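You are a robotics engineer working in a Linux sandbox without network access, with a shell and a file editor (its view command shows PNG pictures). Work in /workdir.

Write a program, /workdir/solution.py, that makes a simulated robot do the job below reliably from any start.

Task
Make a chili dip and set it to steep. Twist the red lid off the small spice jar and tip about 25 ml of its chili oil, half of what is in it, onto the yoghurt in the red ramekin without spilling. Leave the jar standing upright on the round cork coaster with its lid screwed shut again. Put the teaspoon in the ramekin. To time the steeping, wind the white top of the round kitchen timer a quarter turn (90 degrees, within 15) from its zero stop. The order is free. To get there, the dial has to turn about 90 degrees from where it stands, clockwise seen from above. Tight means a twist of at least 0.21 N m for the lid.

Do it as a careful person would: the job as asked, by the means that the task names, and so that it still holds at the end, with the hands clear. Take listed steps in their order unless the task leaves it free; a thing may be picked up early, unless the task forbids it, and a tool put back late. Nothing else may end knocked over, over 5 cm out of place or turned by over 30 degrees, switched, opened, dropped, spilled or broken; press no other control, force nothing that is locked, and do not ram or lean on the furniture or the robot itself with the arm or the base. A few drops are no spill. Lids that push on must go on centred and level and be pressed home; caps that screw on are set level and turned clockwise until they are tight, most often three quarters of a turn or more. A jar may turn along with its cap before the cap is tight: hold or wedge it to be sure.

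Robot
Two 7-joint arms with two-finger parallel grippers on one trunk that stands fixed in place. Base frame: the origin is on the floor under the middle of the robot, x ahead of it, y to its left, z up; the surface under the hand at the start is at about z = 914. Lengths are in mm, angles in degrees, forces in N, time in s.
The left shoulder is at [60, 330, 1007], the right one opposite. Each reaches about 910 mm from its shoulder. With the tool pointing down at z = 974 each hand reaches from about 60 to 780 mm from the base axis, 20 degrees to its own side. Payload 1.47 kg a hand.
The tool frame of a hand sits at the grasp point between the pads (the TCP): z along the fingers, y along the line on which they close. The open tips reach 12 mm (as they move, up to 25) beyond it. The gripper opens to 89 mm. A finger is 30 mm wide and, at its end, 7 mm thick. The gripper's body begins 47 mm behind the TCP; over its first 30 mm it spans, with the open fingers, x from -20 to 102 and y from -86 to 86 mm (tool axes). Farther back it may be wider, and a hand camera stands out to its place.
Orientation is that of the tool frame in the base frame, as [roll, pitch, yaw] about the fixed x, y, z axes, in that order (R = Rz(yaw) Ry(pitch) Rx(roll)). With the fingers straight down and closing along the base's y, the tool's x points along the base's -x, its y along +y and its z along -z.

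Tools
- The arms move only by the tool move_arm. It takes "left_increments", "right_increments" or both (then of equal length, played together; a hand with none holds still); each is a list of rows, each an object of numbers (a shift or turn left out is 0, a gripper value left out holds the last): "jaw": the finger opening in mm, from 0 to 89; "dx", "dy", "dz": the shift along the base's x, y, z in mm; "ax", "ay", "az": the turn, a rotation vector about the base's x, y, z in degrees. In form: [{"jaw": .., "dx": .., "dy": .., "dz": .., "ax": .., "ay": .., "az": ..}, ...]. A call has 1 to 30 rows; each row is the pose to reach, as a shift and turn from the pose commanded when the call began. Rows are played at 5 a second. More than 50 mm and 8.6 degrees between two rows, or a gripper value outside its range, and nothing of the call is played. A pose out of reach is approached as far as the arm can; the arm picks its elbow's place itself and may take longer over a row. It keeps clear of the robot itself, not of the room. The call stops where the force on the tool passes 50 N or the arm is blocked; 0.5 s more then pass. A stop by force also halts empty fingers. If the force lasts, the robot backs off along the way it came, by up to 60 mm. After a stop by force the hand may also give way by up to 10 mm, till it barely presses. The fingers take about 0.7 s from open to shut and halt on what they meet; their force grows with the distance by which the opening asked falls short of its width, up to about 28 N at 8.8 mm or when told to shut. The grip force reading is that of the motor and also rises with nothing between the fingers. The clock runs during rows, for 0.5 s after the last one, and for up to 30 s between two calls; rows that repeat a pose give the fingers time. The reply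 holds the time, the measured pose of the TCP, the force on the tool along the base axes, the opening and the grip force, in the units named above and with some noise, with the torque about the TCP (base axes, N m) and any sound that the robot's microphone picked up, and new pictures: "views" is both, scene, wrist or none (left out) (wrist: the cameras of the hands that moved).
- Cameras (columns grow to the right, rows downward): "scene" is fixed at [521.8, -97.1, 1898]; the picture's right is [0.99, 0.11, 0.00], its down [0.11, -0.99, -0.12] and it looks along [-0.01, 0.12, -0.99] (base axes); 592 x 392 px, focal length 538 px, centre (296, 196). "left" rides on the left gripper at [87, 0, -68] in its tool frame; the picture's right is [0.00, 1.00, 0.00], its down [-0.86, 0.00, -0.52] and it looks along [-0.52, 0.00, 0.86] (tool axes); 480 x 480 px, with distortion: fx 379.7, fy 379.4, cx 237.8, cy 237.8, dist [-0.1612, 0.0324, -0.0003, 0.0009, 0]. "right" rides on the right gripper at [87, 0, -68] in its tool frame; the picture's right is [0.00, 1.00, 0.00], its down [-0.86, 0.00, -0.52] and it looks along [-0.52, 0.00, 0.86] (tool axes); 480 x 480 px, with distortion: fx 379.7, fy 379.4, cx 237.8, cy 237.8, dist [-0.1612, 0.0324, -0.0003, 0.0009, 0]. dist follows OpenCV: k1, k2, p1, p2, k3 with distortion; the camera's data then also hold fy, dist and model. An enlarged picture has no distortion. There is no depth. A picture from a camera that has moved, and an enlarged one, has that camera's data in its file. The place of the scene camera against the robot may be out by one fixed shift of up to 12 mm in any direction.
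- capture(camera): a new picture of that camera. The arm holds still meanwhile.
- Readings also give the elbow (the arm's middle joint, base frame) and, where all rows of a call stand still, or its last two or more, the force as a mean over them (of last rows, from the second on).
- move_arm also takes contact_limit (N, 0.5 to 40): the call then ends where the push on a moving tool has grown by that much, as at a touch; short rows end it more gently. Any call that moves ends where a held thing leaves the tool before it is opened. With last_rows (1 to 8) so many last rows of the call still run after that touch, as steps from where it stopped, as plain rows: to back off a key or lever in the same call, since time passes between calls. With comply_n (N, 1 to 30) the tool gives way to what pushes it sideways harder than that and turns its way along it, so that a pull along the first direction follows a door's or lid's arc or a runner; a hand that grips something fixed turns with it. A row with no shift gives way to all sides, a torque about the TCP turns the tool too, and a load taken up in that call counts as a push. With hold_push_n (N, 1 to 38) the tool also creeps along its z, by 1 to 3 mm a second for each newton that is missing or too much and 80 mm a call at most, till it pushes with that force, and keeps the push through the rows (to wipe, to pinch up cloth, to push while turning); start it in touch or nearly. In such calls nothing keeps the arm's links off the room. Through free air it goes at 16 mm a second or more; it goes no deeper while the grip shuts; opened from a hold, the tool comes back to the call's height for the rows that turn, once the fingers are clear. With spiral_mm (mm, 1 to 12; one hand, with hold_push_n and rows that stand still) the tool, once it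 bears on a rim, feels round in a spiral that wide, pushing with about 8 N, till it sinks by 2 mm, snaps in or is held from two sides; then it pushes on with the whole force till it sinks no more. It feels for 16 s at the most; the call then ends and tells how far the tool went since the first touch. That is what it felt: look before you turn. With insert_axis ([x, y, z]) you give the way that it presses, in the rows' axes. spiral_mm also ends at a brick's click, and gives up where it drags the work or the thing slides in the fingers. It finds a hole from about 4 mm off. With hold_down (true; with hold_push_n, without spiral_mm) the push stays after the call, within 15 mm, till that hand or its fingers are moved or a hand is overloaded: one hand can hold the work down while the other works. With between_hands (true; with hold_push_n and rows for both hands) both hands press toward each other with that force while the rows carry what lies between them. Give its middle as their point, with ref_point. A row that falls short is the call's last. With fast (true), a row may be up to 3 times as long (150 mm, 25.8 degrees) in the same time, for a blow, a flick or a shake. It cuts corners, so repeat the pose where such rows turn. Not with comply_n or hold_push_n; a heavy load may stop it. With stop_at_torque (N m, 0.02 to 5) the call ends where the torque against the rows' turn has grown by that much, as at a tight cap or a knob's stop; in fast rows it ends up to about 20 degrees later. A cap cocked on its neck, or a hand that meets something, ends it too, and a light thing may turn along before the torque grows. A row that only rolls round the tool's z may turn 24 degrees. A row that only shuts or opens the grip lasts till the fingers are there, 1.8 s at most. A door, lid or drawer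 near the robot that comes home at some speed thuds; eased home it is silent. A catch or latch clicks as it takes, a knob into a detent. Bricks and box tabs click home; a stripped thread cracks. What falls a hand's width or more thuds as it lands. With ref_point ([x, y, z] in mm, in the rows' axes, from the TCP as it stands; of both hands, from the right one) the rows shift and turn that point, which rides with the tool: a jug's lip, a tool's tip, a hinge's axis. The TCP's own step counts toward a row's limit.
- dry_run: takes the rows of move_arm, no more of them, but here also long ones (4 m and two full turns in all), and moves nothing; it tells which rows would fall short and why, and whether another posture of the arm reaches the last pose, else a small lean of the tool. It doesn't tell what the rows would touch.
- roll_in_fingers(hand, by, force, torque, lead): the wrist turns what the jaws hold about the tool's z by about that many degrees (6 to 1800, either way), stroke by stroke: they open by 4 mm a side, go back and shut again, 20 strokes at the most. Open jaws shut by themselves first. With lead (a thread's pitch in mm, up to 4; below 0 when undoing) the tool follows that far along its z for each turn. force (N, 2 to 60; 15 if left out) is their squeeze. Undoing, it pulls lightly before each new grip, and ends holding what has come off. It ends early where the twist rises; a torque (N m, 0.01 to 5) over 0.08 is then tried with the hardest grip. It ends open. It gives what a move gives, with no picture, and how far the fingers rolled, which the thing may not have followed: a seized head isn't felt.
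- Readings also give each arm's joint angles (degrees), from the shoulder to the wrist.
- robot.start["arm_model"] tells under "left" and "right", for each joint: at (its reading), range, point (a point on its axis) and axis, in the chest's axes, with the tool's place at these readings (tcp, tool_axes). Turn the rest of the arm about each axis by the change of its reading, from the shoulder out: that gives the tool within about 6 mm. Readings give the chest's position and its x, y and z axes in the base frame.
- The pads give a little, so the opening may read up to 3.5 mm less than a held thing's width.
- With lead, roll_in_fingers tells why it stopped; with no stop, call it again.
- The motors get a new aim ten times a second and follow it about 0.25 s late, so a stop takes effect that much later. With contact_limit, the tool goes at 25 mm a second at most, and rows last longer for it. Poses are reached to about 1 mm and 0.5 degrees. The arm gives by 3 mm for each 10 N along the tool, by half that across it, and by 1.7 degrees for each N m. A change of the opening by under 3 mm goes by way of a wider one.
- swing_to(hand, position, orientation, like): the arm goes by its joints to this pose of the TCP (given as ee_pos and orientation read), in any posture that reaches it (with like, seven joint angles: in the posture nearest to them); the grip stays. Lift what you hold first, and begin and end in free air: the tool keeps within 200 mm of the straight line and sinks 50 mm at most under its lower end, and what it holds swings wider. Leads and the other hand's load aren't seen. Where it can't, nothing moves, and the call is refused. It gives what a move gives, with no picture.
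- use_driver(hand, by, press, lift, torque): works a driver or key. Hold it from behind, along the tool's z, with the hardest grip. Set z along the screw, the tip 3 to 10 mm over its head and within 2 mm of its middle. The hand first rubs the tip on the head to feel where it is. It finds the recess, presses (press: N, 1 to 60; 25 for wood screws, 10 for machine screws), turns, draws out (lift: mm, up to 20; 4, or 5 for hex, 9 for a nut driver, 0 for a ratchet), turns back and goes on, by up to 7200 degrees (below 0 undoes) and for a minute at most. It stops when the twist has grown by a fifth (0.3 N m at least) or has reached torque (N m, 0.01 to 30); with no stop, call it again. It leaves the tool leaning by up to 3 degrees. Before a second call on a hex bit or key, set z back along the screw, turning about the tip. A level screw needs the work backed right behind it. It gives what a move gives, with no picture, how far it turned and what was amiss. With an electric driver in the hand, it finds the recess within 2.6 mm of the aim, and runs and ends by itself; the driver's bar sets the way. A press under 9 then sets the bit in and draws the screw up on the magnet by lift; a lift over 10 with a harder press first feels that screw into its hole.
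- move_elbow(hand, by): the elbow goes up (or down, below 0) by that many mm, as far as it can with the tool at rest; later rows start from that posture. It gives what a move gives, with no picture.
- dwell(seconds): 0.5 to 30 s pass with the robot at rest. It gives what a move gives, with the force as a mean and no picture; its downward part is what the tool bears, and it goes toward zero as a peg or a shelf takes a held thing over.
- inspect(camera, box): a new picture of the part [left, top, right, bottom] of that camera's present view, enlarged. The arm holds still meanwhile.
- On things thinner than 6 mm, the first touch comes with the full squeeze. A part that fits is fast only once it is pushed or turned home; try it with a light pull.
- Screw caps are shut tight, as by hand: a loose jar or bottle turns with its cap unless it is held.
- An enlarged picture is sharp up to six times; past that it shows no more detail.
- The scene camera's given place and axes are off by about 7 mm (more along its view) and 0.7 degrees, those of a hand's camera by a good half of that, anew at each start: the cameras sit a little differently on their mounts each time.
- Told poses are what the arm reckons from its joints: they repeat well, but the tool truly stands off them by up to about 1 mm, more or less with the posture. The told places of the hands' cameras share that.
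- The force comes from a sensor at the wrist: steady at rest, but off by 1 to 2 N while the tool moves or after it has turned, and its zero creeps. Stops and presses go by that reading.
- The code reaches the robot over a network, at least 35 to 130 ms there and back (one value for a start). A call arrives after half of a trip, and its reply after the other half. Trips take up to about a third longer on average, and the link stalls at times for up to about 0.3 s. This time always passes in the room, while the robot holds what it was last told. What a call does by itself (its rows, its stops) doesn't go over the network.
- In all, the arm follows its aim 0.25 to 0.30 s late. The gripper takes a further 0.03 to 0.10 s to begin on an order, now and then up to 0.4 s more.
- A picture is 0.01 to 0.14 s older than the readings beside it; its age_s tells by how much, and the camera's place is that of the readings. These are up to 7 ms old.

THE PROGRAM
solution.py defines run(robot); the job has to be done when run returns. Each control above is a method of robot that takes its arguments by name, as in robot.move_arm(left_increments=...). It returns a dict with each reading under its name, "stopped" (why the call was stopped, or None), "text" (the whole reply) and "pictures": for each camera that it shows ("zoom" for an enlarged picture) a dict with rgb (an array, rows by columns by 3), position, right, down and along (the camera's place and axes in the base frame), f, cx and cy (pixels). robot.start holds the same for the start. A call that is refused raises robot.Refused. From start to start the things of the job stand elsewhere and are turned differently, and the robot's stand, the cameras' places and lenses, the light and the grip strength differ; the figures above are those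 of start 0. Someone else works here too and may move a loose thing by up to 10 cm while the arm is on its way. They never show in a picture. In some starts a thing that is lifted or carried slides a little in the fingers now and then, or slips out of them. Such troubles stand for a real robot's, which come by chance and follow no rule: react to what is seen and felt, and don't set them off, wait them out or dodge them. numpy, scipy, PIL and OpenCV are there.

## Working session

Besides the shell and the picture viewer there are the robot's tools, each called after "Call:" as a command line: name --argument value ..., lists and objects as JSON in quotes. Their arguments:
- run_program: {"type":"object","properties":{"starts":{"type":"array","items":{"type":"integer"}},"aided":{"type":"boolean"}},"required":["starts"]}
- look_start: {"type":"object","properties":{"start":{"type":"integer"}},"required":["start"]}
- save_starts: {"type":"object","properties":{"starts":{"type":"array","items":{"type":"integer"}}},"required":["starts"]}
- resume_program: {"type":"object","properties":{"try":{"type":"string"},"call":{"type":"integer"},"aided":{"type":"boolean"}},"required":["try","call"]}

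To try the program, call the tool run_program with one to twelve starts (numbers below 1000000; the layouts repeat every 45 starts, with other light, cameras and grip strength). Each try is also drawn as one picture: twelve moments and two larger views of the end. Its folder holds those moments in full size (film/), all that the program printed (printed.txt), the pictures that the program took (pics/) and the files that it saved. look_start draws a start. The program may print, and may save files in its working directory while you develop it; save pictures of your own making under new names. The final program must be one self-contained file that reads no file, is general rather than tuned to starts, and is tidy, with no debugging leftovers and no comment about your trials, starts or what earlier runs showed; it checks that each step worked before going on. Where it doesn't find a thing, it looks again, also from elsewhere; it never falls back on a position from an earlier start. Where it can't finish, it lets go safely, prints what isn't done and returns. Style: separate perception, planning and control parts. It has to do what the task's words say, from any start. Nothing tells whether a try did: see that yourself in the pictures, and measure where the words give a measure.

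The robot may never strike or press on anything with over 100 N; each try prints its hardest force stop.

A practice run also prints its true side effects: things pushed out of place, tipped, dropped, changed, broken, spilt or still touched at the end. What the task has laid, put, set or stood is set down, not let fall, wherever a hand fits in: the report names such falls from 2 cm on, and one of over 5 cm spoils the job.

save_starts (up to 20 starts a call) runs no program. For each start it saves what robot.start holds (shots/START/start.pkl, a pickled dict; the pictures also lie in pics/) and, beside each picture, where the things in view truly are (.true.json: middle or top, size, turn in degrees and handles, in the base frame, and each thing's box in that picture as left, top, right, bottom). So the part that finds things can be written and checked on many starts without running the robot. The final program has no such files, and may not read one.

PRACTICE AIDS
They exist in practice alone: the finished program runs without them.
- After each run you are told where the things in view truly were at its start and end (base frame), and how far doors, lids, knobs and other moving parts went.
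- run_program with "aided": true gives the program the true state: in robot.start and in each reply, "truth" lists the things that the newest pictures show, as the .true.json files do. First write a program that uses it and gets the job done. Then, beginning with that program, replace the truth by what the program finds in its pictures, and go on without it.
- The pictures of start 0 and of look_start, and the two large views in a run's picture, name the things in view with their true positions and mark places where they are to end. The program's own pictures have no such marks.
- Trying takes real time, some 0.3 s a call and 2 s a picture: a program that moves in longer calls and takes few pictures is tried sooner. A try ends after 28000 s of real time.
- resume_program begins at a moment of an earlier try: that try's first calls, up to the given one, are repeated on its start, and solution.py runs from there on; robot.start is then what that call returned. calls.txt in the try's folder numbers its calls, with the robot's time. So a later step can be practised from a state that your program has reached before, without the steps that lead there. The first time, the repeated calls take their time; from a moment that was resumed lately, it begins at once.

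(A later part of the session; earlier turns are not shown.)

```bash
cd /workdir; cat src/p6_task.py; cat dev/log.py; cat dev/sm.py
```

```text
# ======================================================================================
# The job: knowing where things are
# ======================================================================================

# Poses of the left hand as (x, y, z, yaw, lean); the right hand mirrors them.
PARKING = (270, 400, 1250, 70, 0)
VIEWPOINTS = ((420, 60, 1230, 20, -5), (470, 170, 1250, 100, -20), (500, 120, 1260, 165, -35),
              (520, 300, 1300, 185, -35), (440, 250, 1240, 250, -10), (350, 330, 1230, 20, 0))
SIZES = {JAR: (JAR_RADIUS, JAR_TOP), RAMEKIN: (RAMEKIN_RADIUS, RAMEKIN_TOP),
         TIMER: (TIMER_RADIUS, TIMER_TOP), COASTER: (COASTER_RADIUS, COASTER_TOP)}


def mirrored(hand, x, y, z, yaw, lean):
    return Pose(np.array([x, y * SIDES[hand], z], float), tool_axes(yaw * SIDES[hand], lean))


def park(arm):
    arm.travel(mirrored(arm.name, *PARKING))


class Counter:
    """Where the things of the job and the clutter stand, kept up to date by looking."""

    def __init__(self, rig):
        self.rig, self.places, self.clutter = rig, {}, np.zeros((0, 4))

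    def survey(self):
        """Look over the counter with both hands, and calibrate their cameras on it."""
        arms = self.rig.arms
        park(arms["right"])
        views = [view for arm in arms.values() for view in self.tour(arm)]
        mounts = calibrate_mounts(views)
        for arm in arms.values():
            arm.mount = mounts[arm.name]
            arm.tint = counter_tint([view for view in views if view.camera == arm.name])
        views = [view.calibrated(mounts[view.camera], arms[view.camera].tint) for view in views]
        for thing in (COASTER, RAMEKIN, TIMER, SPOON):
            self.note(thing, views)
        if not self.note(JAR, views):
            self.note(LYING_JAR, views)
        clutter = clutter_columns(views)
        for thing, place in self.places.items():
            middle = place.to_base([JAR_TOP / 2 * (thing is LYING_JAR), 0, 0])
            size = SIZES[thing][0] + 15 if thing.is_round else 35 + 25 * (thing is LYING_JAR)
            clutter = clutter[np.linalg.norm(clutter[:, :2] - middle[:2], axis=1) > size]
        self.clutter = clutter

    @staticmethod
    def tour(arm):
        views = []
        for viewpoint in VIEWPOINTS:
            arm.travel(mirrored(arm.name, *viewpoint))
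            views.append(arm.look())
        park(arm)
        return views

    def note(self, thing, views, area=THING_AREA):
        """Find the thing in the views and keep its place."""
        place, coaster = find(thing, views, area), self.places.get(COASTER)
        if (place and coaster and thing.name == "jar"
                and level_distance(place.p, coaster.p) < COASTER_RADIUS):
            place = find(thing, views, area, COUNTER_Z + COASTER_TOP)
        if place:
            self.places[thing] = place
        return place

    def look_again(self, thing, arm):
        """The thing's place in a new picture, or None; its neighbours are noted too."""
        view, found = arm.look(), None
        for known, place in list(self.places.items()):
            if known is thing or (known in SIZES and view.inside(view.project(place.p))):
                span = 140.0 if known.is_round else 200.0
                seen = self.note(known, [view], [(at - span, at + span) for at in place.p[:2]])
                found = seen if known is thing else found
        return found

    def search(self, *forms):
        """Which of these forms of a thing is there; free hands look round if none is known."""
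        known = [thing for thing in forms if thing in self.places]
        if known:
            return known[0]
        views = []
        free = [arm for arm in self.rig.arms.values() if not (arm.load and "jar" in arm.load.name)]
        for arm in free:
            park(arm)
        for arm in free:
            views += self.tour(arm)
            for thing in forms:
                if self.note(thing, views):
                    return thing
        raise Trouble(f"the {forms[0].name} was not found")

    def place_of(self, thing):
        return self.places[self.search(thing)]

    def columns(self, *left_out):
        """All that a hand has to keep clear of."""
        things = [(*place.p[:2], SIZES[thing][0], place.p[2] + SIZES[thing][1])
                  for thing, place in self.places.items()
                  if thing in SIZES and thing not in left_out]
        return np.vstack([self.clutter, np.reshape(things, (-1, 4))])


# ======================================================================================
# The job: its steps
# ======================================================================================

OIL_WANTED, OIL_PER_DEGREE, HALF_EMPTY_TILT = 25.0, 2.2, 84.5
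THREAD_LEAD, THREAD_TURN, TIGHT_TWIST = 4.0, 285.0, 0.36
TIMER_TURN = 96.0
GIVE_PER_NEWTON = 0.35
STATION_GATE = Pose(np.array([400.0, -80.0, 1160.0]), tool_axes(-8.0, 45.0))
LID_REST = Pose(np.array([370.0, 330.0, 1100.0]), tool_axes(250.0))


def spiral(start, angle, lead=0.0, step=12.0):
    """Poses that roll the tool clockwise, seen from behind it, and follow a thread."""
    count = math.ceil(abs(angle) / step)
    return [start.rolled(angle * k / count).advanced(lead * angle * k / count / 360.0)
            for k in range(1, count + 1)]


class Job:
    def __init__(self, robot):
        self.rig = Rig(robot)
        self.counter = Counter(self.rig)
        self.lid_arm, self.jar_arm = self.rig.arms[LID_HAND], self.rig.arms[JAR_HAND]
        self.lid_seat, self.mark_winding = None, None

    def choose(self, options):
        """The cheapest of the options that the arm can get to."""
        for option in sorted(options, key=lambda option: option.cost)[:8]:
            arm = self.rig.arms[option.hand]
            if arm.can_follow(arm.route_to(option.pose)):
                return arm, option
        raise Trouble("no pose within reach was found")

    def approach(self, thing, options_for, looks):
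        """Come up to the best pose at a thing by way of the looks, each of which turns that
        pose into one to look from. Starts over whenever the thing is not where it was.
        Returns the arm and the pose."""
        arm = None
        for _ in range(6):
            place = self.counter.place_of(thing)
            chosen, option = self.choose(options_for(place))
            if arm not in (None, chosen):
                park(arm)
            arm, relative = chosen, place.seeing(option.pose)
            for look in looks:
                pose = within_reach(arm.name, look(place, place.carrying(relative)))
                if look is looks[0]:
                    arm.travel(pose, None if arm.load else option.opening)
                elif arm.feel(pose, 6.0):
                    raise Trouble(f"the {arm.name} hand met something above the {thing.name}")
                seen = self.counter.look_again(thing, arm)
                if not seen and look is looks[0]:
                    del self.counter.places[thing]
                if (not seen or level_distance(seen.p, place.p) > 12.0
                        or angle_between(seen.R[:, 0], place.R[:, 0]) > 8.0):
                    break
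                place = seen
            else:
                return arm, place.carrying(relative)
        raise Trouble(f"the {thing.name} could not be approached")

    def grasp(self, arm, pose, width, name):
        """Go the last bit to the pose and shut the fingers on something of that width."""
        if arm.feel(pose, 6.0):
            raise Trouble(f"the {arm.name} hand met something at the {name}")
        self.shut_on(arm, width, name)

    @staticmethod
    def shut_on(arm, width, name):
        if abs(arm.close() - width) > 5.0:
            arm.open(min(89.0, width + 30.0))
            raise Trouble(f"the {arm.name} hand missed the {name}")

    # ---------------------------------------------------------------- the jar

    @property
    def held_jar(self):
        """The pose of the jar in the jar hand."""
        return self.jar_arm.aim.carrying(self.jar_arm.load.pose)

    def bring_jar_to_station(self):
        """Ends with the jar upright in the jar hand, and the lid hand round its lid."""
        if self.counter.search(JAR, LYING_JAR) is JAR:
            self.fetch_standing_jar()
        else:
            self.fetch_lying_jar()

    def fetch_standing_jar(self):
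        arm, grip = self.approach(
            JAR, lambda jar: lid_options(jar.p, self.counter.columns(JAR)), above(75, 28))
        self.grasp(arm, grip, 2 * LID_RADIUS, "jar's lid")
        arm.hold("jar", grip.seeing(self.counter.places.pop(JAR)))
        lean = -grip.yaw_and_swing()[1][1]
        arm.travel(lid_grip(STATION.carrying(JAR_IN_FINGERS).p, HANDOVER_YAW, lean))
        arm.settle()
        self.jar_arm.travel(STATION_GATE, 89.0)
        self.jar_arm.move(STATION.advanced(-70.0), 25.0)
        self.jar_arm.look()
        self.grasp(self.jar_arm, STATION, 2 * JAR_RADIUS, "jar")
        self.jar_arm.hold("jar", JAR_IN_FINGERS)
        arm.open(60.0)

    def fetch_lying_jar(self):
        arm, grip = self.approach(
            LYING_JAR, lambda jar: lying_jar_options(jar, self.counter.columns()), above(130, 50))
        self.grasp(arm, grip, 2 * JAR_RADIUS, "jar")
        jar = self.counter.places.pop(LYING_JAR)
        arm.hold("jar", Pose(grip.to_local(jar.to_base(JAR_RADIUS * UP)), JAR_IN_FINGERS.R))
        arm.travel(STATION_GATE)
        arm.move(STATION)
        grip = lid_grip(self.held_jar.p, HANDOVER_YAW)
        self.lid_arm.travel(grip.shifted(45 * UP), 70.0)
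        self.lid_arm.look()
        if self.lid_arm.feel(grip, 6.0):
            raise Trouble("the lid hand met something at the lid")

    def grip_lid_squarely(self, yaws):
        """Grip the lid from these sides in turn, each time giving way to the force along the
        closing line, so that the wrist ends up on the lid's axis."""
        arm = self.lid_arm
        for yaw in yaws:
            arm.open(56.0)
            goal = Pose(at_height(arm.aim.to_base(LID_IN_FINGERS), lid_grip(self.held_jar.p, 0).p[2]),
                        tool_axes(yaw))
            arm.follow(sweep(arm.name, arm.aim, goal, arm.winding, 30.0))
            arm.settle()
            before = arm.steady_force()
            self.shut_on(arm, 2 * LID_RADIUS, "lid")
            for _ in range(4):
                push = (arm.steady_force() - before) @ arm.aim.R[:, 1]
                if abs(push) < 1.0:
                    break
                arm.move(arm.aim.shifted(GIVE_PER_NEWTON * push * arm.aim.R[:, 1]))

    def unscrew_lid(self):
        arm, start_yaw = self.lid_arm, HANDOVER_YAW - 90.0
        self.grip_lid_squarely((HANDOVER_YAW, start_yaw))
        for _ in range(3):
            arm.follow(spiral(arm.aim, -THREAD_TURN, THREAD_LEAD))
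            seat = arm.aim
            if not arm.feel(seat.shifted(25 * UP), 7.0, 2.5):
                self.lid_seat = self.jar_arm.aim.seeing(seat)
                arm.hold("lid", seat.seeing(self.held_jar))
                self.jar_arm.load.name = "open jar"
                self.jar_arm.look()
                arm.look()
                return
            arm.move(seat)
            self.grip_lid_squarely([start_yaw])
        raise Trouble("the lid did not come off")

    def watch_level(self):
        """Bring the jar hand's camera over the ramekin; returns the yaw for pouring."""
        jar, counter = self.jar_arm.load.pose, self.counter
        _, pose = self.approach(
            RAMEKIN, lambda ramekin: pour_options(ramekin, jar, counter.columns(RAMEKIN)), above(0))
        return pose.yaw_and_swing()[0]

    def read_level(self):
        arm, place = self.jar_arm, self.counter.places[RAMEKIN]
        view = arm.zoom(arm.look(), place.p + 35 * UP, 62.0)
        seen = self.counter.note(RAMEKIN, [view])
        if not seen or level_distance(seen.p, place.p) > 8.0:
            return None
        return fill_height(view, seen)

    def tip_jar(self, yaw, tilt):
        arm, ramekin, watching = self.jar_arm, self.counter.places[RAMEKIN], self.jar_arm.aim
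        tipping = [pour_pose(ramekin, yaw, angle, arm.load.pose)
                   for angle in np.linspace(66.0, tilt, 20)]
        arm.move(tipping[0], 8.0)
        arm.follow(tipping)
        self.rig.wait(7.0)
        arm.follow(tipping[::-2])
        self.rig.wait(1.0)
        arm.move(watching, 8.0)

    def pour_oil(self):
        self.lid_arm.travel(LID_REST)
        self.jar_arm.move(STATION_GATE, 8.0)
        yaw, empty = self.watch_level(), self.read_level()
        tilt = HALF_EMPTY_TILT - 3.5
        for _ in range(4):
            self.tip_jar(yaw, tilt)
            missing = OIL_WANTED - OIL_PER_MM * (self.read_level() - empty)
            if missing < 2.5:
                break
            tilt += min(5.0, missing / OIL_PER_DEGREE)
        self.jar_arm.travel(STATION_GATE)
        self.jar_arm.move(STATION, 8.0)
        self.jar_arm.look()

    def twist(self):
        """The torque with which the lid hand turns clockwise."""
        return -np.array(self.lid_arm.reading("ft_torque")) @ self.lid_arm.aim.R[:, 2]

    def screw_lid_on(self):
        arm, seat = self.lid_arm, self.jar_arm.aim.carrying(self.lid_seat)
        arm.travel(seat.shifted(25 * UP))
        arm.look()
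        if not arm.feel(seat.shifted(-8 * UP), 4.0, 1.5):
            raise Trouble("the lid did not meet the jar")
        arm.follow(spiral(arm.aim, 190.0), hold_push_n=5.0, stop_at_torque=0.3)
        self.jar_arm.load.name = "jar"
        self.grip_lid_squarely([HANDOVER_YAW + 90.0])
        arm.steady_force()
        slack = self.twist()
        arm.play(spiral(arm.aim, 130.0, THREAD_LEAD, 5.0), stop_at_torque=0.2)
        for _ in range(15):
            arm.steady_force()
            if self.twist() - slack > TIGHT_TWIST:
                return
            arm.follow(spiral(arm.aim, 4.0, THREAD_LEAD, 2.0))
        raise Trouble("the lid did not get tight")

    def stand_jar_on_coaster(self):
        arm, counter = self.lid_arm, self.counter
        if not self.jar_arm.load:
            self.bring_jar_to_station()

        def options_for(coaster, **limits):
            return lid_options(coaster.p + COASTER_TOP * UP, counter.columns(COASTER), **limits)

        best = min(options_for(counter.place_of(COASTER)), key=lambda option: option.cost)
        lean = -best.pose.yaw_and_swing()[1][1]
        arm.open(56.0)
        foot = at_height(arm.aim.to_base(LID_IN_FINGERS), self.held_jar.p[2])
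        arm.follow(sweep(arm.name, arm.aim, lid_grip(foot, HANDOVER_YAW, lean), arm.winding, 30.0))
        self.shut_on(arm, 2 * LID_RADIUS, "lid")
        arm.hold("jar", arm.aim.seeing(Pose(foot, np.eye(3))))
        self.jar_arm.open(89.0)
        self.jar_arm.move(STATION.advanced(-70.0))
        self.jar_arm.look()
        self.jar_arm.move(STATION_GATE, 25.0)
        park(self.jar_arm)
        _, goal = self.approach(COASTER, lambda coaster: options_for(coaster, leans=[lean]),
                                above(125, 25))
        arm.move(goal.shifted(25 * UP))
        if not arm.feel(goal.shifted(-8 * UP), 3.0, 1.5):
            raise Trouble("the jar did not meet the coaster")
        arm.open(70.0)
        arm.move(within_reach(arm.name, arm.aim.shifted(25 * UP)), 8.0)
        arm.move(within_reach(arm.name, goal.shifted(75 * UP)), opening=89.0)
        jar = counter.note(JAR, [arm.look()])
        park(arm)
        if not jar or level_distance(jar.p, counter.places[COASTER].p) > 20.0:
            raise Trouble("the jar does not stand on the coaster")

    # ---------------------------------------------------------------- the spoon

    def put_spoon_in(self):
        counter = self.counter
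        arm, grip = self.approach(
            SPOON, lambda spoon: spoon_options(spoon, counter.columns()), above(130, 40))
        if arm.feel(grip.shifted(7 * UP), 4.0) or not arm.feel(grip.shifted(-5 * UP), 3.0, 1.0):
            raise Trouble("the fingertips did not find the counter beside the spoon")
        arm.move(arm.aim.shifted(1.5 * UP))
        self.shut_on(arm, 8.0, "teaspoon")
        spoon = arm.aim.seeing(counter.places.pop(SPOON))
        spoon.p[1] = 0.0
        arm.hold("teaspoon", spoon)
        _, goal = self.approach(
            RAMEKIN, lambda ramekin: spoon_rest_options(arm.name, ramekin, spoon,
                                                        counter.columns(RAMEKIN)), [overlooking])
        arm.travel(goal.shifted(50 * UP))
        arm.look()
        arm.feel(goal.shifted(-5 * UP), 1.5, 2.0)
        arm.open(30.0)
        arm.move(arm.aim.advanced(-35.0), 8.0)
        ramekin = counter.places[RAMEKIN]
        arm.travel(overlooking(ramekin, goal, 0.0), 89.0)
        view = arm.look()
        park(arm)
        if counter.note(SPOON, [view]) or not handle_over_rim(view, ramekin):
            raise Trouble("the teaspoon is not in the ramekin")

    # ---------------------------------------------------------------- the timer

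    def read_dial(self, arm, expected):
        """Look round the timer for its index mark, and read the dial there."""
        windings = sorted((45, 135, 225, 315), key=lambda winding: winding != self.mark_winding)
        for winding in windings:
            timer = self.counter.place_of(TIMER)
            axes = tool_axes(yaw_for(arm.name, timer.p, winding), 8.0)
            arm.travel(looking_at(timer.p + 35 * UP, 200.0, axes, 3.0), 89.0)
            view = arm.zoom(arm.look(), timer.p + 35 * UP, 55.0)
            timer = self.counter.note(TIMER, [view])
            mark = index_mark(view, timer) if timer else None
            if mark is not None:
                self.mark_winding = winding
                return dial_reading(view, timer, mark, expected)
        return None

    def turn_dial(self, angle):
        arm, grip = self.approach(
            TIMER, lambda timer: dial_options(timer, self.counter.columns(TIMER), angle),
            above(95, 28))
        self.grasp(arm, grip, 2 * TIMER_RADIUS, "dial")
        arm.play([arm.aim] * 10, hold_push_n=12.0)
        arm.follow(spiral(arm.aim, angle, step=4.0), hold_push_n=12.0, stop_at_torque=0.5)
        arm.move(arm.aim.shifted(3 * UP))
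        arm.open(89.0)
        arm.move(within_reach(arm.name, arm.aim.shifted(35 * UP)), 8.0)
        return arm

    def wind_timer(self):
        arm = self.turn_dial(TIMER_TURN)
        self.read_dial(arm, 90.0)
        park(arm)

    def run(self):
        self.counter.survey()
        self.bring_jar_to_station()
        self.unscrew_lid()
        self.pour_oil()
        self.screw_lid_on()
        self.stand_jar_on_coaster()
        self.put_spoon_in()
        self.wind_timer()


def run(robot):
    Job(robot).run()


# ---- development logging (not part of the final program)
import pickle as _pk, traceback as _tb, time as _tm
np.set_printoptions(precision=1, suppress=True, linewidth=250)
_L = open('log.txt', 'w'); _J = {}
def _log(*a): print(*a, file=_L, flush=True)
def _fmt(x):
    if isinstance(x, Pose): return f"P{x.p}y{x.yaw_and_swing()[0]:.0f}s{x.yaw_and_swing()[1][:2]}" if x.R[2,2] < 0.7 else f"P{x.p}y{yaw_of(x.R[:,0]):.0f}z{x.R[:,2]*57.3}"
    if isinstance(x, (Thing, Arm)): return x.name
    if isinstance(x, Option): return f"opt({x.cost:.0f} {_fmt(x.pose)} w{winding_of(x.hand,x.pose):.0f} m{reach_margin(x.hand,x.pose):.0f})"
    if isinstance(x, list) and x and isinstance(x[0], (tuple, View)): return '.'
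    if isinstance(x, (tuple, list)): return '(' + ','.join(_fmt(v) for v in x[:4]) + ')'
    if isinstance(x, (float, np.floating)): return f"{x:.2f}"
    if isinstance(x, (View, Job, Counter)) or callable(x): return '.'
    return str(x)[:80].replace('\n',' ')
class _Robot:
    def __init__(s, r): s.r, s.n, s.last, s.start, s.Refused = r, 0, r.start, r.start, r.Refused
    def __getattr__(s, name):
        f = getattr(s.r, name)
        def call(**kw):
            rep = f(**kw); s.n += 1
            if 'left_ee_pos' in rep: s.last = rep
            extra = [x[:160] for x in rep['text'].split('\n') if not x.startswith(('t:', 'left_', 'right_', 'chest', 'every row', 'left joints', 'right joints', 'taken', 'picture'))]
            if name == 'move_arm':
                h = 'left' if 'left_increments' in kw else 'right'; o = {k: v for k, v in kw.items() if 'incre' not in k}
                _log(f"   {s.n} t{rep['t']:.0f} {h[0]} n{len(kw[h+'_increments'])} {o or ''} p{rep[h+'_ee_pos']} o{rep[h+'_orientation']} F{rep[h+'_ft_force']} T{rep[h+'_ft_torque']} w{rep[h+'_gripper_width']} j7 {rep[h+'_joint angles'][6]}", *extra)
            elif name == 'dry_run':
                if extra: _log(f"   {s.n} dry", *extra)
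            elif name == 'dwell':
                if kw['seconds'] > 0.5: _log(f"   {s.n} dwell LF{rep['left_ft_force']} LT{rep['left_ft_torque']} RF{rep['right_ft_force']} RT{rep['right_ft_torque']}", *extra)
            else:
                _log(f"   {s.n} {name} {kw['camera']} t{s.last['t']:.0f}")
                j = _J.get('job'); T = rep.get('truth') or []
                _J.setdefault('shots', {})[s.n] = dict(name=name, camera=kw['camera'], truth=T, last={k: v for k, v in s.last.items() if k not in ('pictures', 'text', 'truth')})
                for t in T:
                    c = np.array(t['centre']); old = _J.setdefault('at', {}).get(t['name']); held = False
                    for arm in j.rig.arms.values():
                        loc = arm.pose.to_local(c)
                        if arm.load and t['name'].split()[-1] == arm.load.name.split()[-1]:
                            exp = arm.load.pose.to_base([0, 0, {'spice jar': 50, 'lid': 94, 'teaspoon': 7}[t['name']]]); et = angle_between(arm.pose.carrying(arm.load.pose).R[:, 2], UP)
                            _log(f"      {'SLID' if np.linalg.norm(loc - exp) > 3 or abs(t.get('tilt') - et) > 2 else 'held'} {t['name']} in {arm.name} off {loc - exp} tilt {t.get('tilt')} expected {et:.0f}"); held = True
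                        elif arm.load and t['name'] == 'lid' and arm.load.name == 'jar': held = True
                    if old is not None and not held and np.linalg.norm(old - c) > 2.5 and 'grass' not in t['name'] and t['name'] != 'dial': _log(f"      MOVED {t['name']} {old} -> {c} tilt {t.get('tilt')}")
                    if t['name'] == 'dial' and t['now']: _log(f"      dial {t['now']}")
                    if t['name'] == 'kitchen timer' and abs(wrap(t['yaw'] - _J.setdefault('tyaw', t['yaw']))) > 1: _log("      timer yaw", wrap(t['yaw'] - _J['tyaw']))
                    if 'grass' in t['name'] and abs(t.get('now', 0)) > 6: _log(f"      leaves {t['now']}")
                    _J['at'][t['name']] = c
            return rep
        return call
def _wrap(owner, name):
    f = getattr(owner, name) if owner else globals()[name]
    static = owner and isinstance(owner.__dict__[name], staticmethod)
    def g(*a, **k):
        head = f"{name}({', '.join(_fmt(x) for x in a if _fmt(x) != '.')})"
        if owner is Job and name not in _QUIET: _log('>', head)
        try: r = f(*a, **k)
        except Exception as e:
            _log('!', name, repr(e)); raise
        if r is not None or owner is not Job: _log('<', head if owner is not Job else name, '=', _fmt(r))
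        return r
    if owner: setattr(owner, name, staticmethod(g) if static else g)
    else: globals()[name] = g
_QUIET = ('choose', 'twist', 'read_level')
for _n, _f in list(Job.__dict__.items()):
    if not _n.startswith('_') and (callable(_f) or isinstance(_f, staticmethod)): _wrap(Job, _n)
_wrap(Counter, 'note')
for _n in ('handle_over_rim', 'index_mark', 'dial_reading', 'calibrate_mounts'): _wrap(None, _n)
def run(robot):
    r = _Robot(robot); job = _J['job'] = Job(r); t0 = _tm.process_time()
    try: job.run()
    except Exception:
        _log(_tb.format_exc()); print(_tb.format_exc().split(chr(10))[-2][:150])
    _pk.dump(dict(shots=_J.get('shots'), optics={a.name: (a.mount, a.tint) for a in job.rig.arms.values()}, clutter=job.counter.clutter), open('dev.pkl', 'wb'))
    print('sim time', r.last['t'], 'calls', r.n, 'cpu', round(_tm.process_time() - t0))
import sys,glob,re
for d in sorted(glob.glob(f'/workdir/runs/{sys.argv[1]}*'),key=lambda d:int(d.split('start')[1])):
    L=open(d+'/log.txt').read().split('\n'); print('==',d.split('/')[-1]); last=None; lv=[]; step=''
    for l in L:
        if l.startswith('> ') and not l.startswith(('> shut_on','> grasp','> grip_lid','> approach')): step=l[2:].split('(')[0]
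        if 'read_level =' in l or 'tip_jar(' in l: lv.append(l.split()[-1].rstrip(')'))
        if 'twist =' in l: tw=l.split()[-1]
        if l.startswith('> stand_jar'): print('   levels',*lv,'twist',tw)
        key=None
        if 'SLID' in l:
            v=[float(x) for x in re.findall(r'-?\d+\.?\d*',l)]; key=l.split('off')[0]
            if last and last[0]==key and max(abs(a-b) for a,b in zip(v[:3],last[1][:3]))<2 and abs(v[3]-v[4]-last[1][3]+last[1][4])<3: continue
            last=(key,v)
        elif 'MOVED' in l:
            if 'lid' in l.split('[')[0] or step in ('stand_jar_on_coaster','put_spoon_in') and re.search(r'(spice jar|teaspoon) \[.* (99\d|1\d\d\d)\.\] ->',l): continue
        elif l.startswith('!'):
            if last==l.split(' ',2)[2]: continue
            last=l.split(' ',2)[2]
        elif ' dry ' in l or 'leaves' in l or 'timer yaw' in l and abs(float(l.split()[-1]))>8: pass
        elif 'dial_reading' in l: l='dial read '+l.split()[-1]
        elif 'stopped in' in l and 'force on the tool changed' not in l and 'torque grew' not in l: l=l[:22]+l[l.index('stopped in'):]
        else: continue
        print('  ',step[:12],l.strip()[:170])
```

```bash
cd /workdir; awk '/> screw_lid_on/{f=1} f' runs/017_start4/log.txt | cut -c1-260 | head -70
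```

```text
> screw_lid_on()
   108 t218 l n16  p[503.1, 39.9, 1196.5] o[179.6, 0.2, 96.9] F[0.0, 0.2, 0.0] T[-0.02, 0.0, 0.0] w38.7 j7 127.3
   110 capture left t219
      held spice jar in right off [-0.1 -0.1 -0.5] tilt 0 expected 0
      SLID lid in left off [ 0.2 -1.  -3.5] tilt 1 expected 0
   111 t222 l n22 {'contact_limit': 4.0} p[502.9, 39.8, 1181.9] o[179.6, 0.2, 96.9] F[0.2, -0.3, 1.0] T[0.03, 0.01, 0.0] w38.7 j7 127.5 stopped in row 14 (left hand): the force on the tool changed by as much as was asked; the commanded pose now lies on the row
   112 t226 l n16 {'hold_push_n': 5.0, 'stop_at_torque': 0.3} p[502.4, 40.8, 1167.7] o[-179.7, -0.4, -93.1] F[-1.6, 1.7, 5.7] T[0.04, 0.41, 0.05] w38.7 j7 -58.9
> grip_lid_squarely((172.00))
   113 t228 l n2  p[502.8, 39.6, 1165.1] o[-179.2, -0.1, -92.9] F[-0.5, 0.6, -0.1] T[-0.09, -0.08, 0.0] w55.6 j7 -58.4
   114 t231 l n15  p[502.9, 40.3, 1165.9] o[-179.7, 0.0, -7.8] F[-0.3, -0.2, 0.1] T[0.03, -0.06, -0.01] w55.6 j7 25.4
   116 t233 l n1  p[502.9, 40.3, 1169.2] o[-179.7, 0.1, -7.9] F[0.1, -0.1, 0.1] T[0.0, 0.01, 0.01] w55.6 j7 25.3
   118 dwell LF[0.1, 0.0, -0.1] LT[0.0, 0.0, 0.0] RF[-0.5, 0.0, -1.8] RT[0.0, -0.04, 0.02]
> shut_on(left, 39.00, lid)
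   119 t237 l n3  p[503.2, 40.5, 1169.3] o[-180.0, 0.1, -7.9] F[0.3, 2.0, -0.1] T[0.04, -0.06, -0.01] w38.7 j7 25.2
   120 dwell LF[0.3, 2.0, -0.2] LT[0.12, -0.07, 0.0] RF[-0.8, -2.6, -1.9] RT[0.08, -0.01, 0.05]
   121 t239 l n1  p[503.1, 40.7, 1169.3] o[-180.0, 0.2, -7.9] F[0.1, 1.5, -0.1] T[0.08, -0.06, 0.01] w38.7 j7 25.1
   122 dwell LF[0.1, 1.3, -0.1] LT[0.05, -0.04, 0.0] RF[-0.6, -1.4, -1.7] RT[0.04, 0.01, 0.03]
   123 t241 l n1  p[503.1, 40.6, 1169.1] o[-180.0, 0.2, -7.9] F[0.0, 0.9, -0.1] T[0.04, -0.02, 0.01] w38.7 j7 25.1
   124 dwell LF[-0.1, 0.5, -0.1] LT[0.04, -0.04, 0.01] RF[-0.4, -0.6, -1.6] RT[0.03, 0.02, 0.0]
   125 dwell LF[0.1, 0.6, -0.2] LT[0.03, -0.01, 0.0] RF[-0.3, -0.8, -1.8] RT[0.02, 0.0, 0.03]
< twist = 0.00
   126 t250 l n26 {'stop_at_torque': 0.2} p[502.3, 40.7, 1167.8] o[-179.9, -0.2, -137.8] F[-2.3, -1.7, 0.1] T[-0.23, 0.26, 0.04] w38.7 j7 -102.3
   127 dwell LF[-2.1, -2.1, 0.3] LT[-0.2, 0.27, 0.03] RF[2.0, 2.0, -1.7] RT[0.01, -0.19, 0.01]
< twist = 0.03
   128 t252 l n2  p[502.5, 40.5, 1167.7] o[-179.9, -0.1, -142.0] F[-1.6, -1.8, 0.2] T[-0.19, 0.35, 0.04] w38.7 j7 -106.4
   129 dwell LF[-1.5, -1.9, 0.0] LT[-0.16, 0.36, 0.04] RF[1.6, 2.1, -1.8] RT[0.0, -0.2, -0.03]
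< twist = 0.04
   130 t254 l n2  p[502.7, 40.5, 1167.5] o[-179.9, -0.1, -146.1] F[-1.5, -1.7, 0.7] T[-0.17, 0.29, 0.03] w38.7 j7 -110.4
   131 dwell LF[-2.1, -1.9, 0.7] LT[-0.12, 0.25, 0.04] RF[2.1, 1.7, -1.4] RT[0.0, -0.11, 0.0]
< twist = 0.04
   132 t256 l n2  p[502.4, 40.6, 1167.8] o[-179.8, 0.0, -149.9] F[-1.8, -1.9, -0.2] T[-0.08, 0.28, 0.05] w38.7 j7 -114.1
   133 dwell LF[-2.1, -1.6, 0.1] LT[-0.14, 0.23, 0.03] RF[1.9, 1.5, -1.3] RT[-0.04, -0.12, 0.04]
< twist = 0.03
   134 t259 l n2  p[502.3, 40.8, 1167.6] o[-179.9, 0.0, -154.0] F[-2.3, -1.6, 0.5] T[-0.15, 0.25, 0.04] w38.7 j7 -118.1
   135 dwell LF[-2.1, -2.0, 0.6] LT[-0.11, 0.28, 0.03] RF[2.1, 2.0, -1.5] RT[0.0, -0.1, -0.05]
< twist = 0.03
   136 t261 l n2  p[502.5, 41.2, 1167.4] o[-179.9, -0.3, -158.2] F[-2.2, -1.3, 0.2] T[-0.04, 0.12, 0.04] w38.7 j7 -122.4
   137 dwell LF[-2.4, -1.0, 0.2] LT[-0.09, 0.1, 0.04] RF[2.1, 1.3, -0.9] RT[-0.06, 0.03, -0.02]
< twist = 0.04
   138 t263 l n2  p[502.7, 40.9, 1167.6] o[-180.0, -0.2, -161.8] F[-2.1, -1.1, 0.1] T[-0.07, 0.12, 0.01] w38.7 j7 -125.9
   139 dwell LF[-2.1, -0.6, 0.2] LT[-0.14, 0.18, 0.03] RF[2.4, 1.0, -0.5] RT[-0.01, 0.05, -0.01]
< twist = 0.03
   140 t266 l n2  p[502.7, 40.5, 1167.9] o[179.9, 0.0, -165.8] F[-2.4, -0.4, 0.5] T[-0.09, 0.15, 0.03] w38.7 j7 -129.7
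   141 dwell LF[-2.2, -1.0, 0.4] LT[-0.1, 0.21, 0.04] RF[2.5, 1.2, -0.7] RT[0.01, 0.01, -0.03]
< twist = 0.04
   142 t268 l n2  p[502.8, 40.7, 1167.4] o[179.9, -0.2, -170.0] F[-2.3, -0.8, 0.2] T[-0.09, 0.17, 0.04] w38.7 j7 -133.8
   143 dwell LF[-2.7, 0.1, 0.4] LT[0.0, 0.1, 0.01] RF[2.9, 0.0, 0.3] RT[0.0, 0.09, -0.02]
< twist = 0.01
   144 t270 l n2  p[502.4, 40.8, 1167.6] o[-179.9, -0.1, -173.9] F[-2.4, 0.1, 0.4] T[-0.04, 0.12, 0.04] w38.7 j7 -137.7
   145 dwell LF[-2.2, 0.6, 0.4] LT[-0.07, 0.09, 0.04] RF[2.1, -0.6, -0.3] RT[0.01, 0.01, 0.03]
< twist = 0.04
   146 t273 l n2  p[503.0, 40.8, 1167.4] o[-179.8, 0.0, -178.0] F[-3.1, -0.1, 0.1] T[0.04, 0.18, 0.08] w38.7 j7 -141.7
   147 dwell LF[-3.6, 0.5, 0.0] LT[0.0, 0.11, 0.01] RF[3.1, -0.3, 0.4] RT[0.03, 0.19, -0.01]
< twist = 0.01
   148 t275 l n2  p[502.3, 41.2, 1167.5] o[-179.7, 0.0, 178.3] F[-2.5, 0.3, 0.6] T[0.06, 0.21, 0.13] w38.7 j7 -145.4
   149 dwell LF[-2.5, 0.4, 0.0] LT[0.06, 0.17, 0.13] RF[2.4, -0.5, -0.3] RT[-0.04, -0.03, -0.11]
< twist = 0.13
   150 t277 l n2  p[502.6, 40.7, 1167.3] o[-179.7, 0.0, 174.2] F[-2.1, 0.8, 0.5] T[-0.01, 0.19, 0.19] w38.7 j7 -149.4
   151 dwell LF[-2.1, -0.5, 0.2] LT[0.08, 0.21, 0.18] RF[2.5, 0.2, 0.0] RT[-0.06, 0.01, -0.16]
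< twist = 0.18
   152 t279 l n2  p[502.4, 40.9, 1167.7] o[-179.8, 0.1, 170.7] F[-2.6, 0.0, 0.4] T[0.05, 0.12, 0.24] w38.7 j7 -152.8
   153 dwell LF[-2.0, 0.0, 0.4] LT[0.08, 0.17, 0.24] RF[2.2, -0.1, 0.3] RT[0.02, -0.04, -0.29]
< twist = 0.24
   154 t282 l n2  p[502.5, 41.0, 1167.4] o[-179.7, 0.1, 166.6] F[-2.3, 0.5, -0.2] T[0.06, 0.19, 0.3] w38.7 j7 -156.8
   155 dwell LF[-2.2, 0.5, -0.1] LT[0.1, 0.13, 0.29] RF[2.1, -0.7, 0.1] RT[0.01, 0.03, -0.3]
< twist = 0.29
   156 t284 l n2  p[502.7, 40.8, 1167.3] o[-179.7, 0.1, 162.6] F[-2.2, 0.6, 0.2] T[0.05, 0.22, 0.37] w38.7 j7 -160.8
! screw_lid_on Trouble('the lid did not get tight')
! run Trouble('the lid did not get tight')
Traceback (most recent call last):
```

```bash
cd /workdir; awk '/> screw_lid_on/{f=1} f' runs/017_start8/log.txt | cut -c1-230 | head -40; echo ======; awk '/> screw_lid_on/{f=1} /> stand_jar/{f=0} f' runs/016_start0/log.txt | cut -c1-230
```

```text
> screw_lid_on()
   108 t223 l n16  p[502.2, 39.3, 1197.2] o[179.4, 0.2, 97.0] F[0.1, -0.4, -0.1] T[0.04, 0.02, 0.0] w39.1 j7 128.8
   110 capture left t224
      held spice jar in right off [-0.3 -0.8  0.1] tilt 0 expected 0
      SLID lid in left off [-0.1 -0.4 -3.2] tilt 1 expected 1
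   111 t228 l n22 {'contact_limit': 4.0} p[502.9, 39.8, 1182.0] o[179.4, 0.2, 96.9] F[-0.2, -0.1, 0.8] T[-0.01, -0.03, 0.0] w39.1 j7 128.9 stopped in row 14 (left hand): the force on the tool changed by as much as was asked; the c
   112 t231 l n16 {'hold_push_n': 5.0, 'stop_at_torque': 0.3} p[503.4, 38.9, 1168.9] o[-178.9, -0.5, -93.4] F[0.6, -2.0, 3.7] T[-0.03, -0.01, 0.04] w39.1 j7 -58.0
> grip_lid_squarely((172.00))
   113 t233 l n2  p[503.5, 39.3, 1166.7] o[-179.3, -0.2, -92.9] F[0.0, 0.0, 0.2] T[0.0, 0.0, 0.0] w55.9 j7 -57.5
   114 t236 l n15  p[503.5, 39.7, 1167.1] o[180.0, 0.2, -7.8] F[0.2, -0.2, 0.0] T[0.03, 0.03, 0.01] w55.9 j7 26.3
   116 t238 l n1  p[503.6, 38.2, 1169.6] o[180.0, 0.1, -7.8] F[0.1, -0.2, 0.0] T[0.04, 0.02, 0.0] w55.9 j7 26.4
   118 dwell LF[0.1, -0.1, 0.3] LT[0.02, 0.02, 0.0] RF[0.2, 0.0, -1.6] RT[0.02, 0.02, 0.0]
> shut_on(left, 39.00, lid)
   119 t242 l n3  p[503.7, 38.5, 1169.3] o[-179.9, 0.2, -7.8] F[0.3, 0.4, 0.5] T[0.07, 0.02, 0.01] w38.9 j7 26.4
   120 dwell LF[0.2, 0.6, 0.4] LT[0.06, 0.01, 0.01] RF[0.0, -0.8, -2.0] RT[0.02, 0.0, 0.02]
   121 dwell LF[0.3, 0.5, 0.4] LT[0.08, 0.01, 0.01] RF[-0.1, -0.8, -2.1] RT[0.01, -0.01, 0.01]
< twist = 0.01
   122 t250 l n26 {'stop_at_torque': 0.2} p[503.6, 38.6, 1167.7] o[-179.7, 0.9, -137.8] F[1.1, 1.2, -0.1] T[0.0, -0.5, 0.04] w38.9 j7 -100.9
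   123 dwell LF[1.3, 1.6, -0.4] LT[0.0, -0.5, 0.03] RF[-1.5, -1.3, -1.0] RT[0.08, 0.35, -0.04]
< twist = 0.03
   124 t252 l n2  p[503.8, 38.6, 1168.0] o[-179.8, 0.8, -141.6] F[0.3, 0.9, -0.4] T[-0.04, -0.47, 0.04] w38.9 j7 -104.7
   125 dwell LF[0.3, 0.3, -0.2] LT[-0.06, -0.44, 0.02] RF[0.1, 0.0, 0.0] RT[0.05, 0.39, -0.05]
< twist = 0.02
   126 t255 l n2  p[503.9, 38.3, 1167.9] o[-179.8, 0.8, -145.9] F[0.6, 1.6, -0.2] T[-0.04, -0.46, 0.05] w38.9 j7 -108.9
   127 dwell LF[0.8, 2.0, -0.2] LT[0.0, -0.44, 0.05] RF[-0.7, -1.9, -0.1] RT[0.08, 0.36, -0.03]
< twist = 0.05
   128 t257 l n2  p[504.0, 38.4, 1167.9] o[-179.8, 0.7, -149.9] F[-0.1, 1.3, -0.3] T[-0.04, -0.44, 0.03] w38.9 j7 -112.8
   129 dwell LF[-0.2, 0.9, -0.4] LT[-0.06, -0.42, 0.03] RF[0.4, -0.6, -0.4] RT[0.04, 0.36, -0.04]
< twist = 0.03
   130 t260 l n2  p[504.3, 38.2, 1167.7] o[-179.8, 0.6, -153.6] F[-0.3, 0.8, -0.1] T[-0.07, -0.48, 0.05] w38.9 j7 -116.5
   131 dwell LF[-0.4, 0.8, -0.3] LT[-0.08, -0.44, 0.04] RF[0.0, -0.4, -0.2] RT[0.05, 0.4, -0.03]
< twist = 0.04
   132 t262 l n2  p[504.1, 38.0, 1167.7] o[-179.9, 0.5, -157.4] F[0.5, 1.5, -0.2] T[-0.01, -0.48, 0.04] w38.9 j7 -120.2
   133 dwell LF[0.4, 0.9, -0.3] LT[-0.1, -0.45, 0.04] RF[-0.3, -1.1, -0.4] RT[0.09, 0.3, -0.01]
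< twist = 0.04
   134 t264 l n2  p[503.8, 38.0, 1167.6] o[180.0, 0.6, -161.9] F[-0.4, 1.3, -0.3] T[-0.07, -0.39, 0.04] w38.9 j7 -124.5
   135 dwell LF[-0.3, 1.2, -0.3] LT[-0.1, -0.39, 0.02] RF[0.5, -0.6, -0.3] RT[0.12, 0.33, -0.05]
< twist = 0.02
   136 t266 l n2  p[504.3, 38.1, 1167.5] o[-180.0, 0.4, -165.9] F[-0.3, 1.0, -0.2] T[-0.07, -0.41, 0.04] w38.9 j7 -128.5
   137 dwell LF[0.9, 1.4, -0.4] LT[-0.07, -0.45, 0.02] RF[-1.2, -1.0, -0.3] RT[0.1, 0.29, -0.03]
======
> screw_lid_on()
   109 t217 l n16  p[502.8, 39.6, 1197.5] o[179.4, 0.5, 96.7] F[0.0, 0.1, 0.5] T[-0.01, 0.01, 0.0] w39.2 j7 122.3
   111 capture left t218
      held spice jar in right off [-0.3 -0.6  0.8] tilt 1 expected 0
      held lid in left off [-0.5 -0.2 -2.9] tilt 1 expected 1
   112 t223 l n22 {'contact_limit': 4.0} p[503.6, 39.1, 1171.0] o[179.8, -0.1, 97.2] F[0.1, 0.0, 1.4] T[0.03, -0.03, 0.01] w39.2 j7 123.3 stopped in row 21 (left hand): the force on the tool changed by as much as was asked; the co
   113 t227 l n16 {'hold_push_n': 5.0, 'stop_at_torque': 0.3} p[503.4, 39.5, 1168.3] o[-179.6, 0.0, -92.9] F[0.7, -0.2, 3.5] T[-0.1, -0.06, 0.03] w39.2 j7 -61.5
> grip_lid_squarely((172.00))
   114 t228 l n2  p[503.3, 39.3, 1165.0] o[-179.7, 0.5, -93.0] F[0.2, -0.3, -0.1] T[0.03, 0.03, 0.0] w56.0 j7 -61.4
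   115 t232 l n15  p[502.8, 39.7, 1166.4] o[-179.9, 0.2, -8.1] F[0.1, -0.3, -0.2] T[0.04, 0.01, 0.0] w56.0 j7 22.0
   117 t234 l n1  p[504.2, 39.2, 1168.3] o[179.7, 0.1, -7.7] F[-0.1, 0.0, -0.2] T[-0.01, -0.02, 0.0] w56.0 j7 22.3
   119 dwell LF[-0.1, -0.1, -0.2] LT[0.01, -0.01, 0.0] RF[0.3, 0.1, -1.8] RT[-0.01, -0.01, -0.04]
> shut_on(left, 39.00, lid)
   120 t238 l n3  p[504.1, 39.3, 1168.3] o[179.7, 0.1, -7.7] F[0.3, 0.4, 0.2] T[0.05, 0.01, -0.01] w38.9 j7 22.3
   121 dwell LF[0.1, 0.4, 0.3] LT[0.05, -0.02, 0.01] RF[-0.1, -0.8, -2.0] RT[0.0, -0.01, 0.01]
   122 dwell LF[0.3, 0.6, 0.1] LT[0.03, 0.0, 0.0] RF[0.0, -0.8, -2.0] RT[0.0, -0.01, 0.0]
< twist = 0.00
   123 t244 l n26 {'stop_at_torque': 0.2} p[503.6, 38.7, 1167.7] o[-179.9, 0.3, -72.7] F[0.1, -0.6, 0.2] T[0.05, 0.03, -0.19] w38.9 j7 -40.9 stopped in row 14 (left hand): the torque grew by the amount asked; the commanded pose is
   124 dwell LF[0.5, 0.3, 0.5] LT[0.08, 0.05, -0.21] RF[0.2, -0.8, -2.1] RT[0.01, -0.01, 0.24]
< twist = -0.21
   125 t246 l n2  p[503.6, 38.4, 1167.8] o[-179.9, 0.2, -75.8] F[0.2, -0.8, 0.0] T[-0.02, 0.05, 0.28] w38.9 j7 -44.0
   126 dwell LF[0.2, -1.4, -0.4] LT[-0.06, 0.07, 0.28] RF[0.5, 1.4, -0.8] RT[-0.04, 0.06, -0.28]
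< twist = 0.28
   127 t248 l n2  p[503.5, 38.7, 1167.4] o[180.0, 0.0, -79.6] F[-0.1, -2.4, 0.0] T[0.0, 0.04, 0.35] w38.9 j7 -47.7
   128 dwell LF[-0.1, -2.6, -0.1] LT[-0.02, 0.03, 0.34] RF[0.6, 2.6, -1.4] RT[-0.12, 0.03, -0.36]
< twist = 0.34
   129 t250 l n2  p[503.7, 38.2, 1167.4] o[-180.0, 0.0, -83.3] F[0.0, -2.0, 0.1] T[0.04, 0.06, 0.4] w38.9 j7 -51.3
   130 dwell LF[-0.3, -1.6, 0.1] LT[0.07, 0.03, 0.4] RF[1.0, 1.3, -1.6] RT[-0.1, 0.04, -0.4]
< twist = 0.40
```

```bash
cd /workdir; grep -nE "capture|inspect|^> |SLID|held" runs/017_start20/log.txt | cut -c1-150 | sed -n 14,70p; ls runs/017_start20/pics | grep png | tr '\n' ' '; cat dev/common.py; cat dev/sh.py
```

```text
37:> bring_jar_to_station()
38:> fetch_standing_jar()
39:> approach(jar, (.,.))
42:   45 capture left t89
46:   48 capture left t93
50:> grasp(left, P[ 319.1  165.2 1023. ]y62s[0. 0.], 39.00, jar's lid)
52:> shut_on(left, 39.00, jar's lid)
57:   56 capture right t110
58:      held spice jar in left off [-1.1 -0.8 -0.3] tilt 1 expected 0
59:> grasp(right, P[ 500.   40. 1105.]y-8s[ -0. -90.], 43.00, jar)
61:> shut_on(right, 43.00, jar)
64:> unscrew_lid()
65:> grip_lid_squarely((82.00,-8.00))
68:> shut_on(left, 39.00, lid)
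74:> shut_on(left, 39.00, lid)
79:   74 capture right t143
80:      held spice jar in right off [-0.5 -0.8  0.6] tilt 1 expected 0
81:      SLID lid in left off [ 0.4 -0.2 -3.7] tilt 1 expected 0
82:   76 capture left t145
83:      held spice jar in right off [-0.5 -0.8  0.6] tilt 1 expected 0
84:      SLID lid in left off [ 0.4 -0.3 -3.8] tilt 1 expected 0
85:> pour_oil()
88:> watch_level()
89:> approach(ramekin, (.))
92:   82 capture right t158
93:      held spice jar in right off [-1.  -1.2  0.6] tilt 54 expected 55
94:      SLID lid in left off [-0.6 -0.2 -5.1] tilt 1 expected 0
99:   84 capture right t159
100:      held spice jar in right off [-1.  -1.1  0.5] tilt 54 expected 55
101:      SLID lid in left off [-0.6 -0.2 -5.1] tilt 1 expected 0
102:   85 inspect right t159
103:      held spice jar in right off [-1.  -1.1  0.5] tilt 54 expected 55
104:      SLID lid in left off [-0.6 -0.2 -5.1] tilt 1 expected 0
107:> tip_jar(2.54, 81.00)
114:   93 capture right t183
115:      held spice jar in right off [-1.2 -0.9  1.1] tilt 54 expected 55
116:      SLID lid in left off [-0.6 -0.2 -5.1] tilt 1 expected 0
117:   94 inspect right t183
118:      held spice jar in right off [-1.2 -0.9  1.1] tilt 54 expected 55
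119:      SLID lid in left off [-0.6 -0.2 -5.1] tilt 1 expected 0
122:> tip_jar(2.54, 85.74)
129:   102 capture right t207
130:      held spice jar in right off [-0.4 -0.6  1.3] tilt 54 expected 55
131:      SLID lid in left off [-0.5 -0.1 -5.1] tilt 1 expected 0
132:   103 inspect right t207
133:      held spice jar in right off [-0.4 -0.6  1.3] tilt 54 expected 55
134:      SLID lid in left off [-0.5 -0.1 -5.1] tilt 1 expected 0
139:   107 capture right t216
140:      held spice jar in right off [-0.1 -0.6  0.4] tilt 1 expected 0
141:      SLID lid in left off [-0.5 -0.2 -5.1] tilt 1 expected 0
142:> screw_lid_on()
144:   110 capture left t221
145:      held spice jar in right off [-0.2 -0.6  0.3] tilt 1 expected 0
146:      SLID lid in left off [-0.2 -0.  -8.5] tilt 1 expected 1
000_left.png 000_right.png 000_scene.png 005_left.png 009_left.png 013_left.png 016_left.png 020_left.png 025_left.png 030_right.png 034_right.png 038_right.png 041_right.png 045_right.png 050_right.png 057_left.png 061_left.png 071_right.png 093_right.png 095_left.png 103_right.png 105_right.png 106_zoom.png 116_right.png 117_zoom.png 127_right.png 128_zoom.png 133_right.png 136_left.png import pickle, json, glob, os, numpy as np, cv2
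def starts(): return sorted(int(os.path.basename(p)) for p in glob.glob('/workdir/shots/*') if os.path.exists(p+'/start.pkl'))
def load(s): return pickle.load(open(f'/workdir/shots/{s}/start.pkl','rb'))
def truth(s):
    T={}
    for c in ['scene','left','right']:
        for t in json.load(open(f'/workdir/shots/{s}/pics/000_{c}.true.json'))['things']:
            T.setdefault(t['name'],t)
    return T
def sheet(ims,cols,path):
    h=max(i.shape[0] for i in ims); w=max(i.shape[1] for i in ims)
    rows=(len(ims)+cols-1)//cols
    o=np.zeros((rows*h,cols*w,3),np.uint8)
    for k,i in enumerate(ims):
        if i.ndim==2: i=np.dstack([i]*3)
        o[k//cols*h:k//cols*h+i.shape[0],k%cols*w:k%cols*w+i.shape[1]]=i
    cv2.imwrite(path,o[:,:,::-1])
def lab(im,t):
    im=np.ascontiguousarray(im).copy(); cv2.putText(im,str(t),(4,18),0,0.6,(0,0,0),3);cv2.putText(im,str(t),(4,18),0,0.6,(255,255,0),1); return im
def lp(path):
    path=path.replace('.png','')
    p=json.load(open(path+'.json'))
    for k in ['position','right','down','along','dist']:
        if k in p: p[k]=np.array(p[k],float)
    p['rgb']=np.ascontiguousarray(cv2.imread(path+'.png')[:,:,::-1]); return p
def src(*names):
    g={}
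    for n in names:
        for f in sorted(glob.glob(f'/workdir/src/{n}*.py')): exec(compile(open(f).read(),f,'exec'),g)
    return g
def runviews(run,G,mounts=None):
    V=[]
    for f in sorted(glob.glob(run+'/pics/*.png')):
        cam=f.split('_')[-1][:-4]
        v=G['View'](lp(f),cam,None if mounts is None else mounts.get(cam)); v.file=f; V.append(v)
    return V
import sys,glob,cv2
from common import *
def show(files,cols=3,out='/workdir/view/a.png',scale=1):
    ims=[]
    for f in files:
        im=cv2.imread(f)[:,:,::-1]
        if scale!=1: im=cv2.resize(im,None,fx=scale,fy=scale,interpolation=cv2.INTER_AREA)
        ims.append(lab(im,'/'.join(f.split('/')[-1:]).replace('.png','')))
    sheet(ims,cols,out)
if __name__=='__main__':
    show(sys.argv[3:],int(sys.argv[1]),scale=float(sys.argv[2]))
```

```bash
cd /workdir/dev; R=../runs/017_start20/pics; Q=../runs/017_start43/pics; ls $Q | grep png | tail -8 | tr '\n' ' '; python3 sh.py 3 1 $R/071_right.png $R/093_right.png $R/095_left.png $R/133_right.png $R/136_left.png $R/103_right.png
```

```text
071_left.png 092_right.png 094_left.png 101_right.png 103_right.png 104_zoom.png 114_right.png 115_zoom.png 
```

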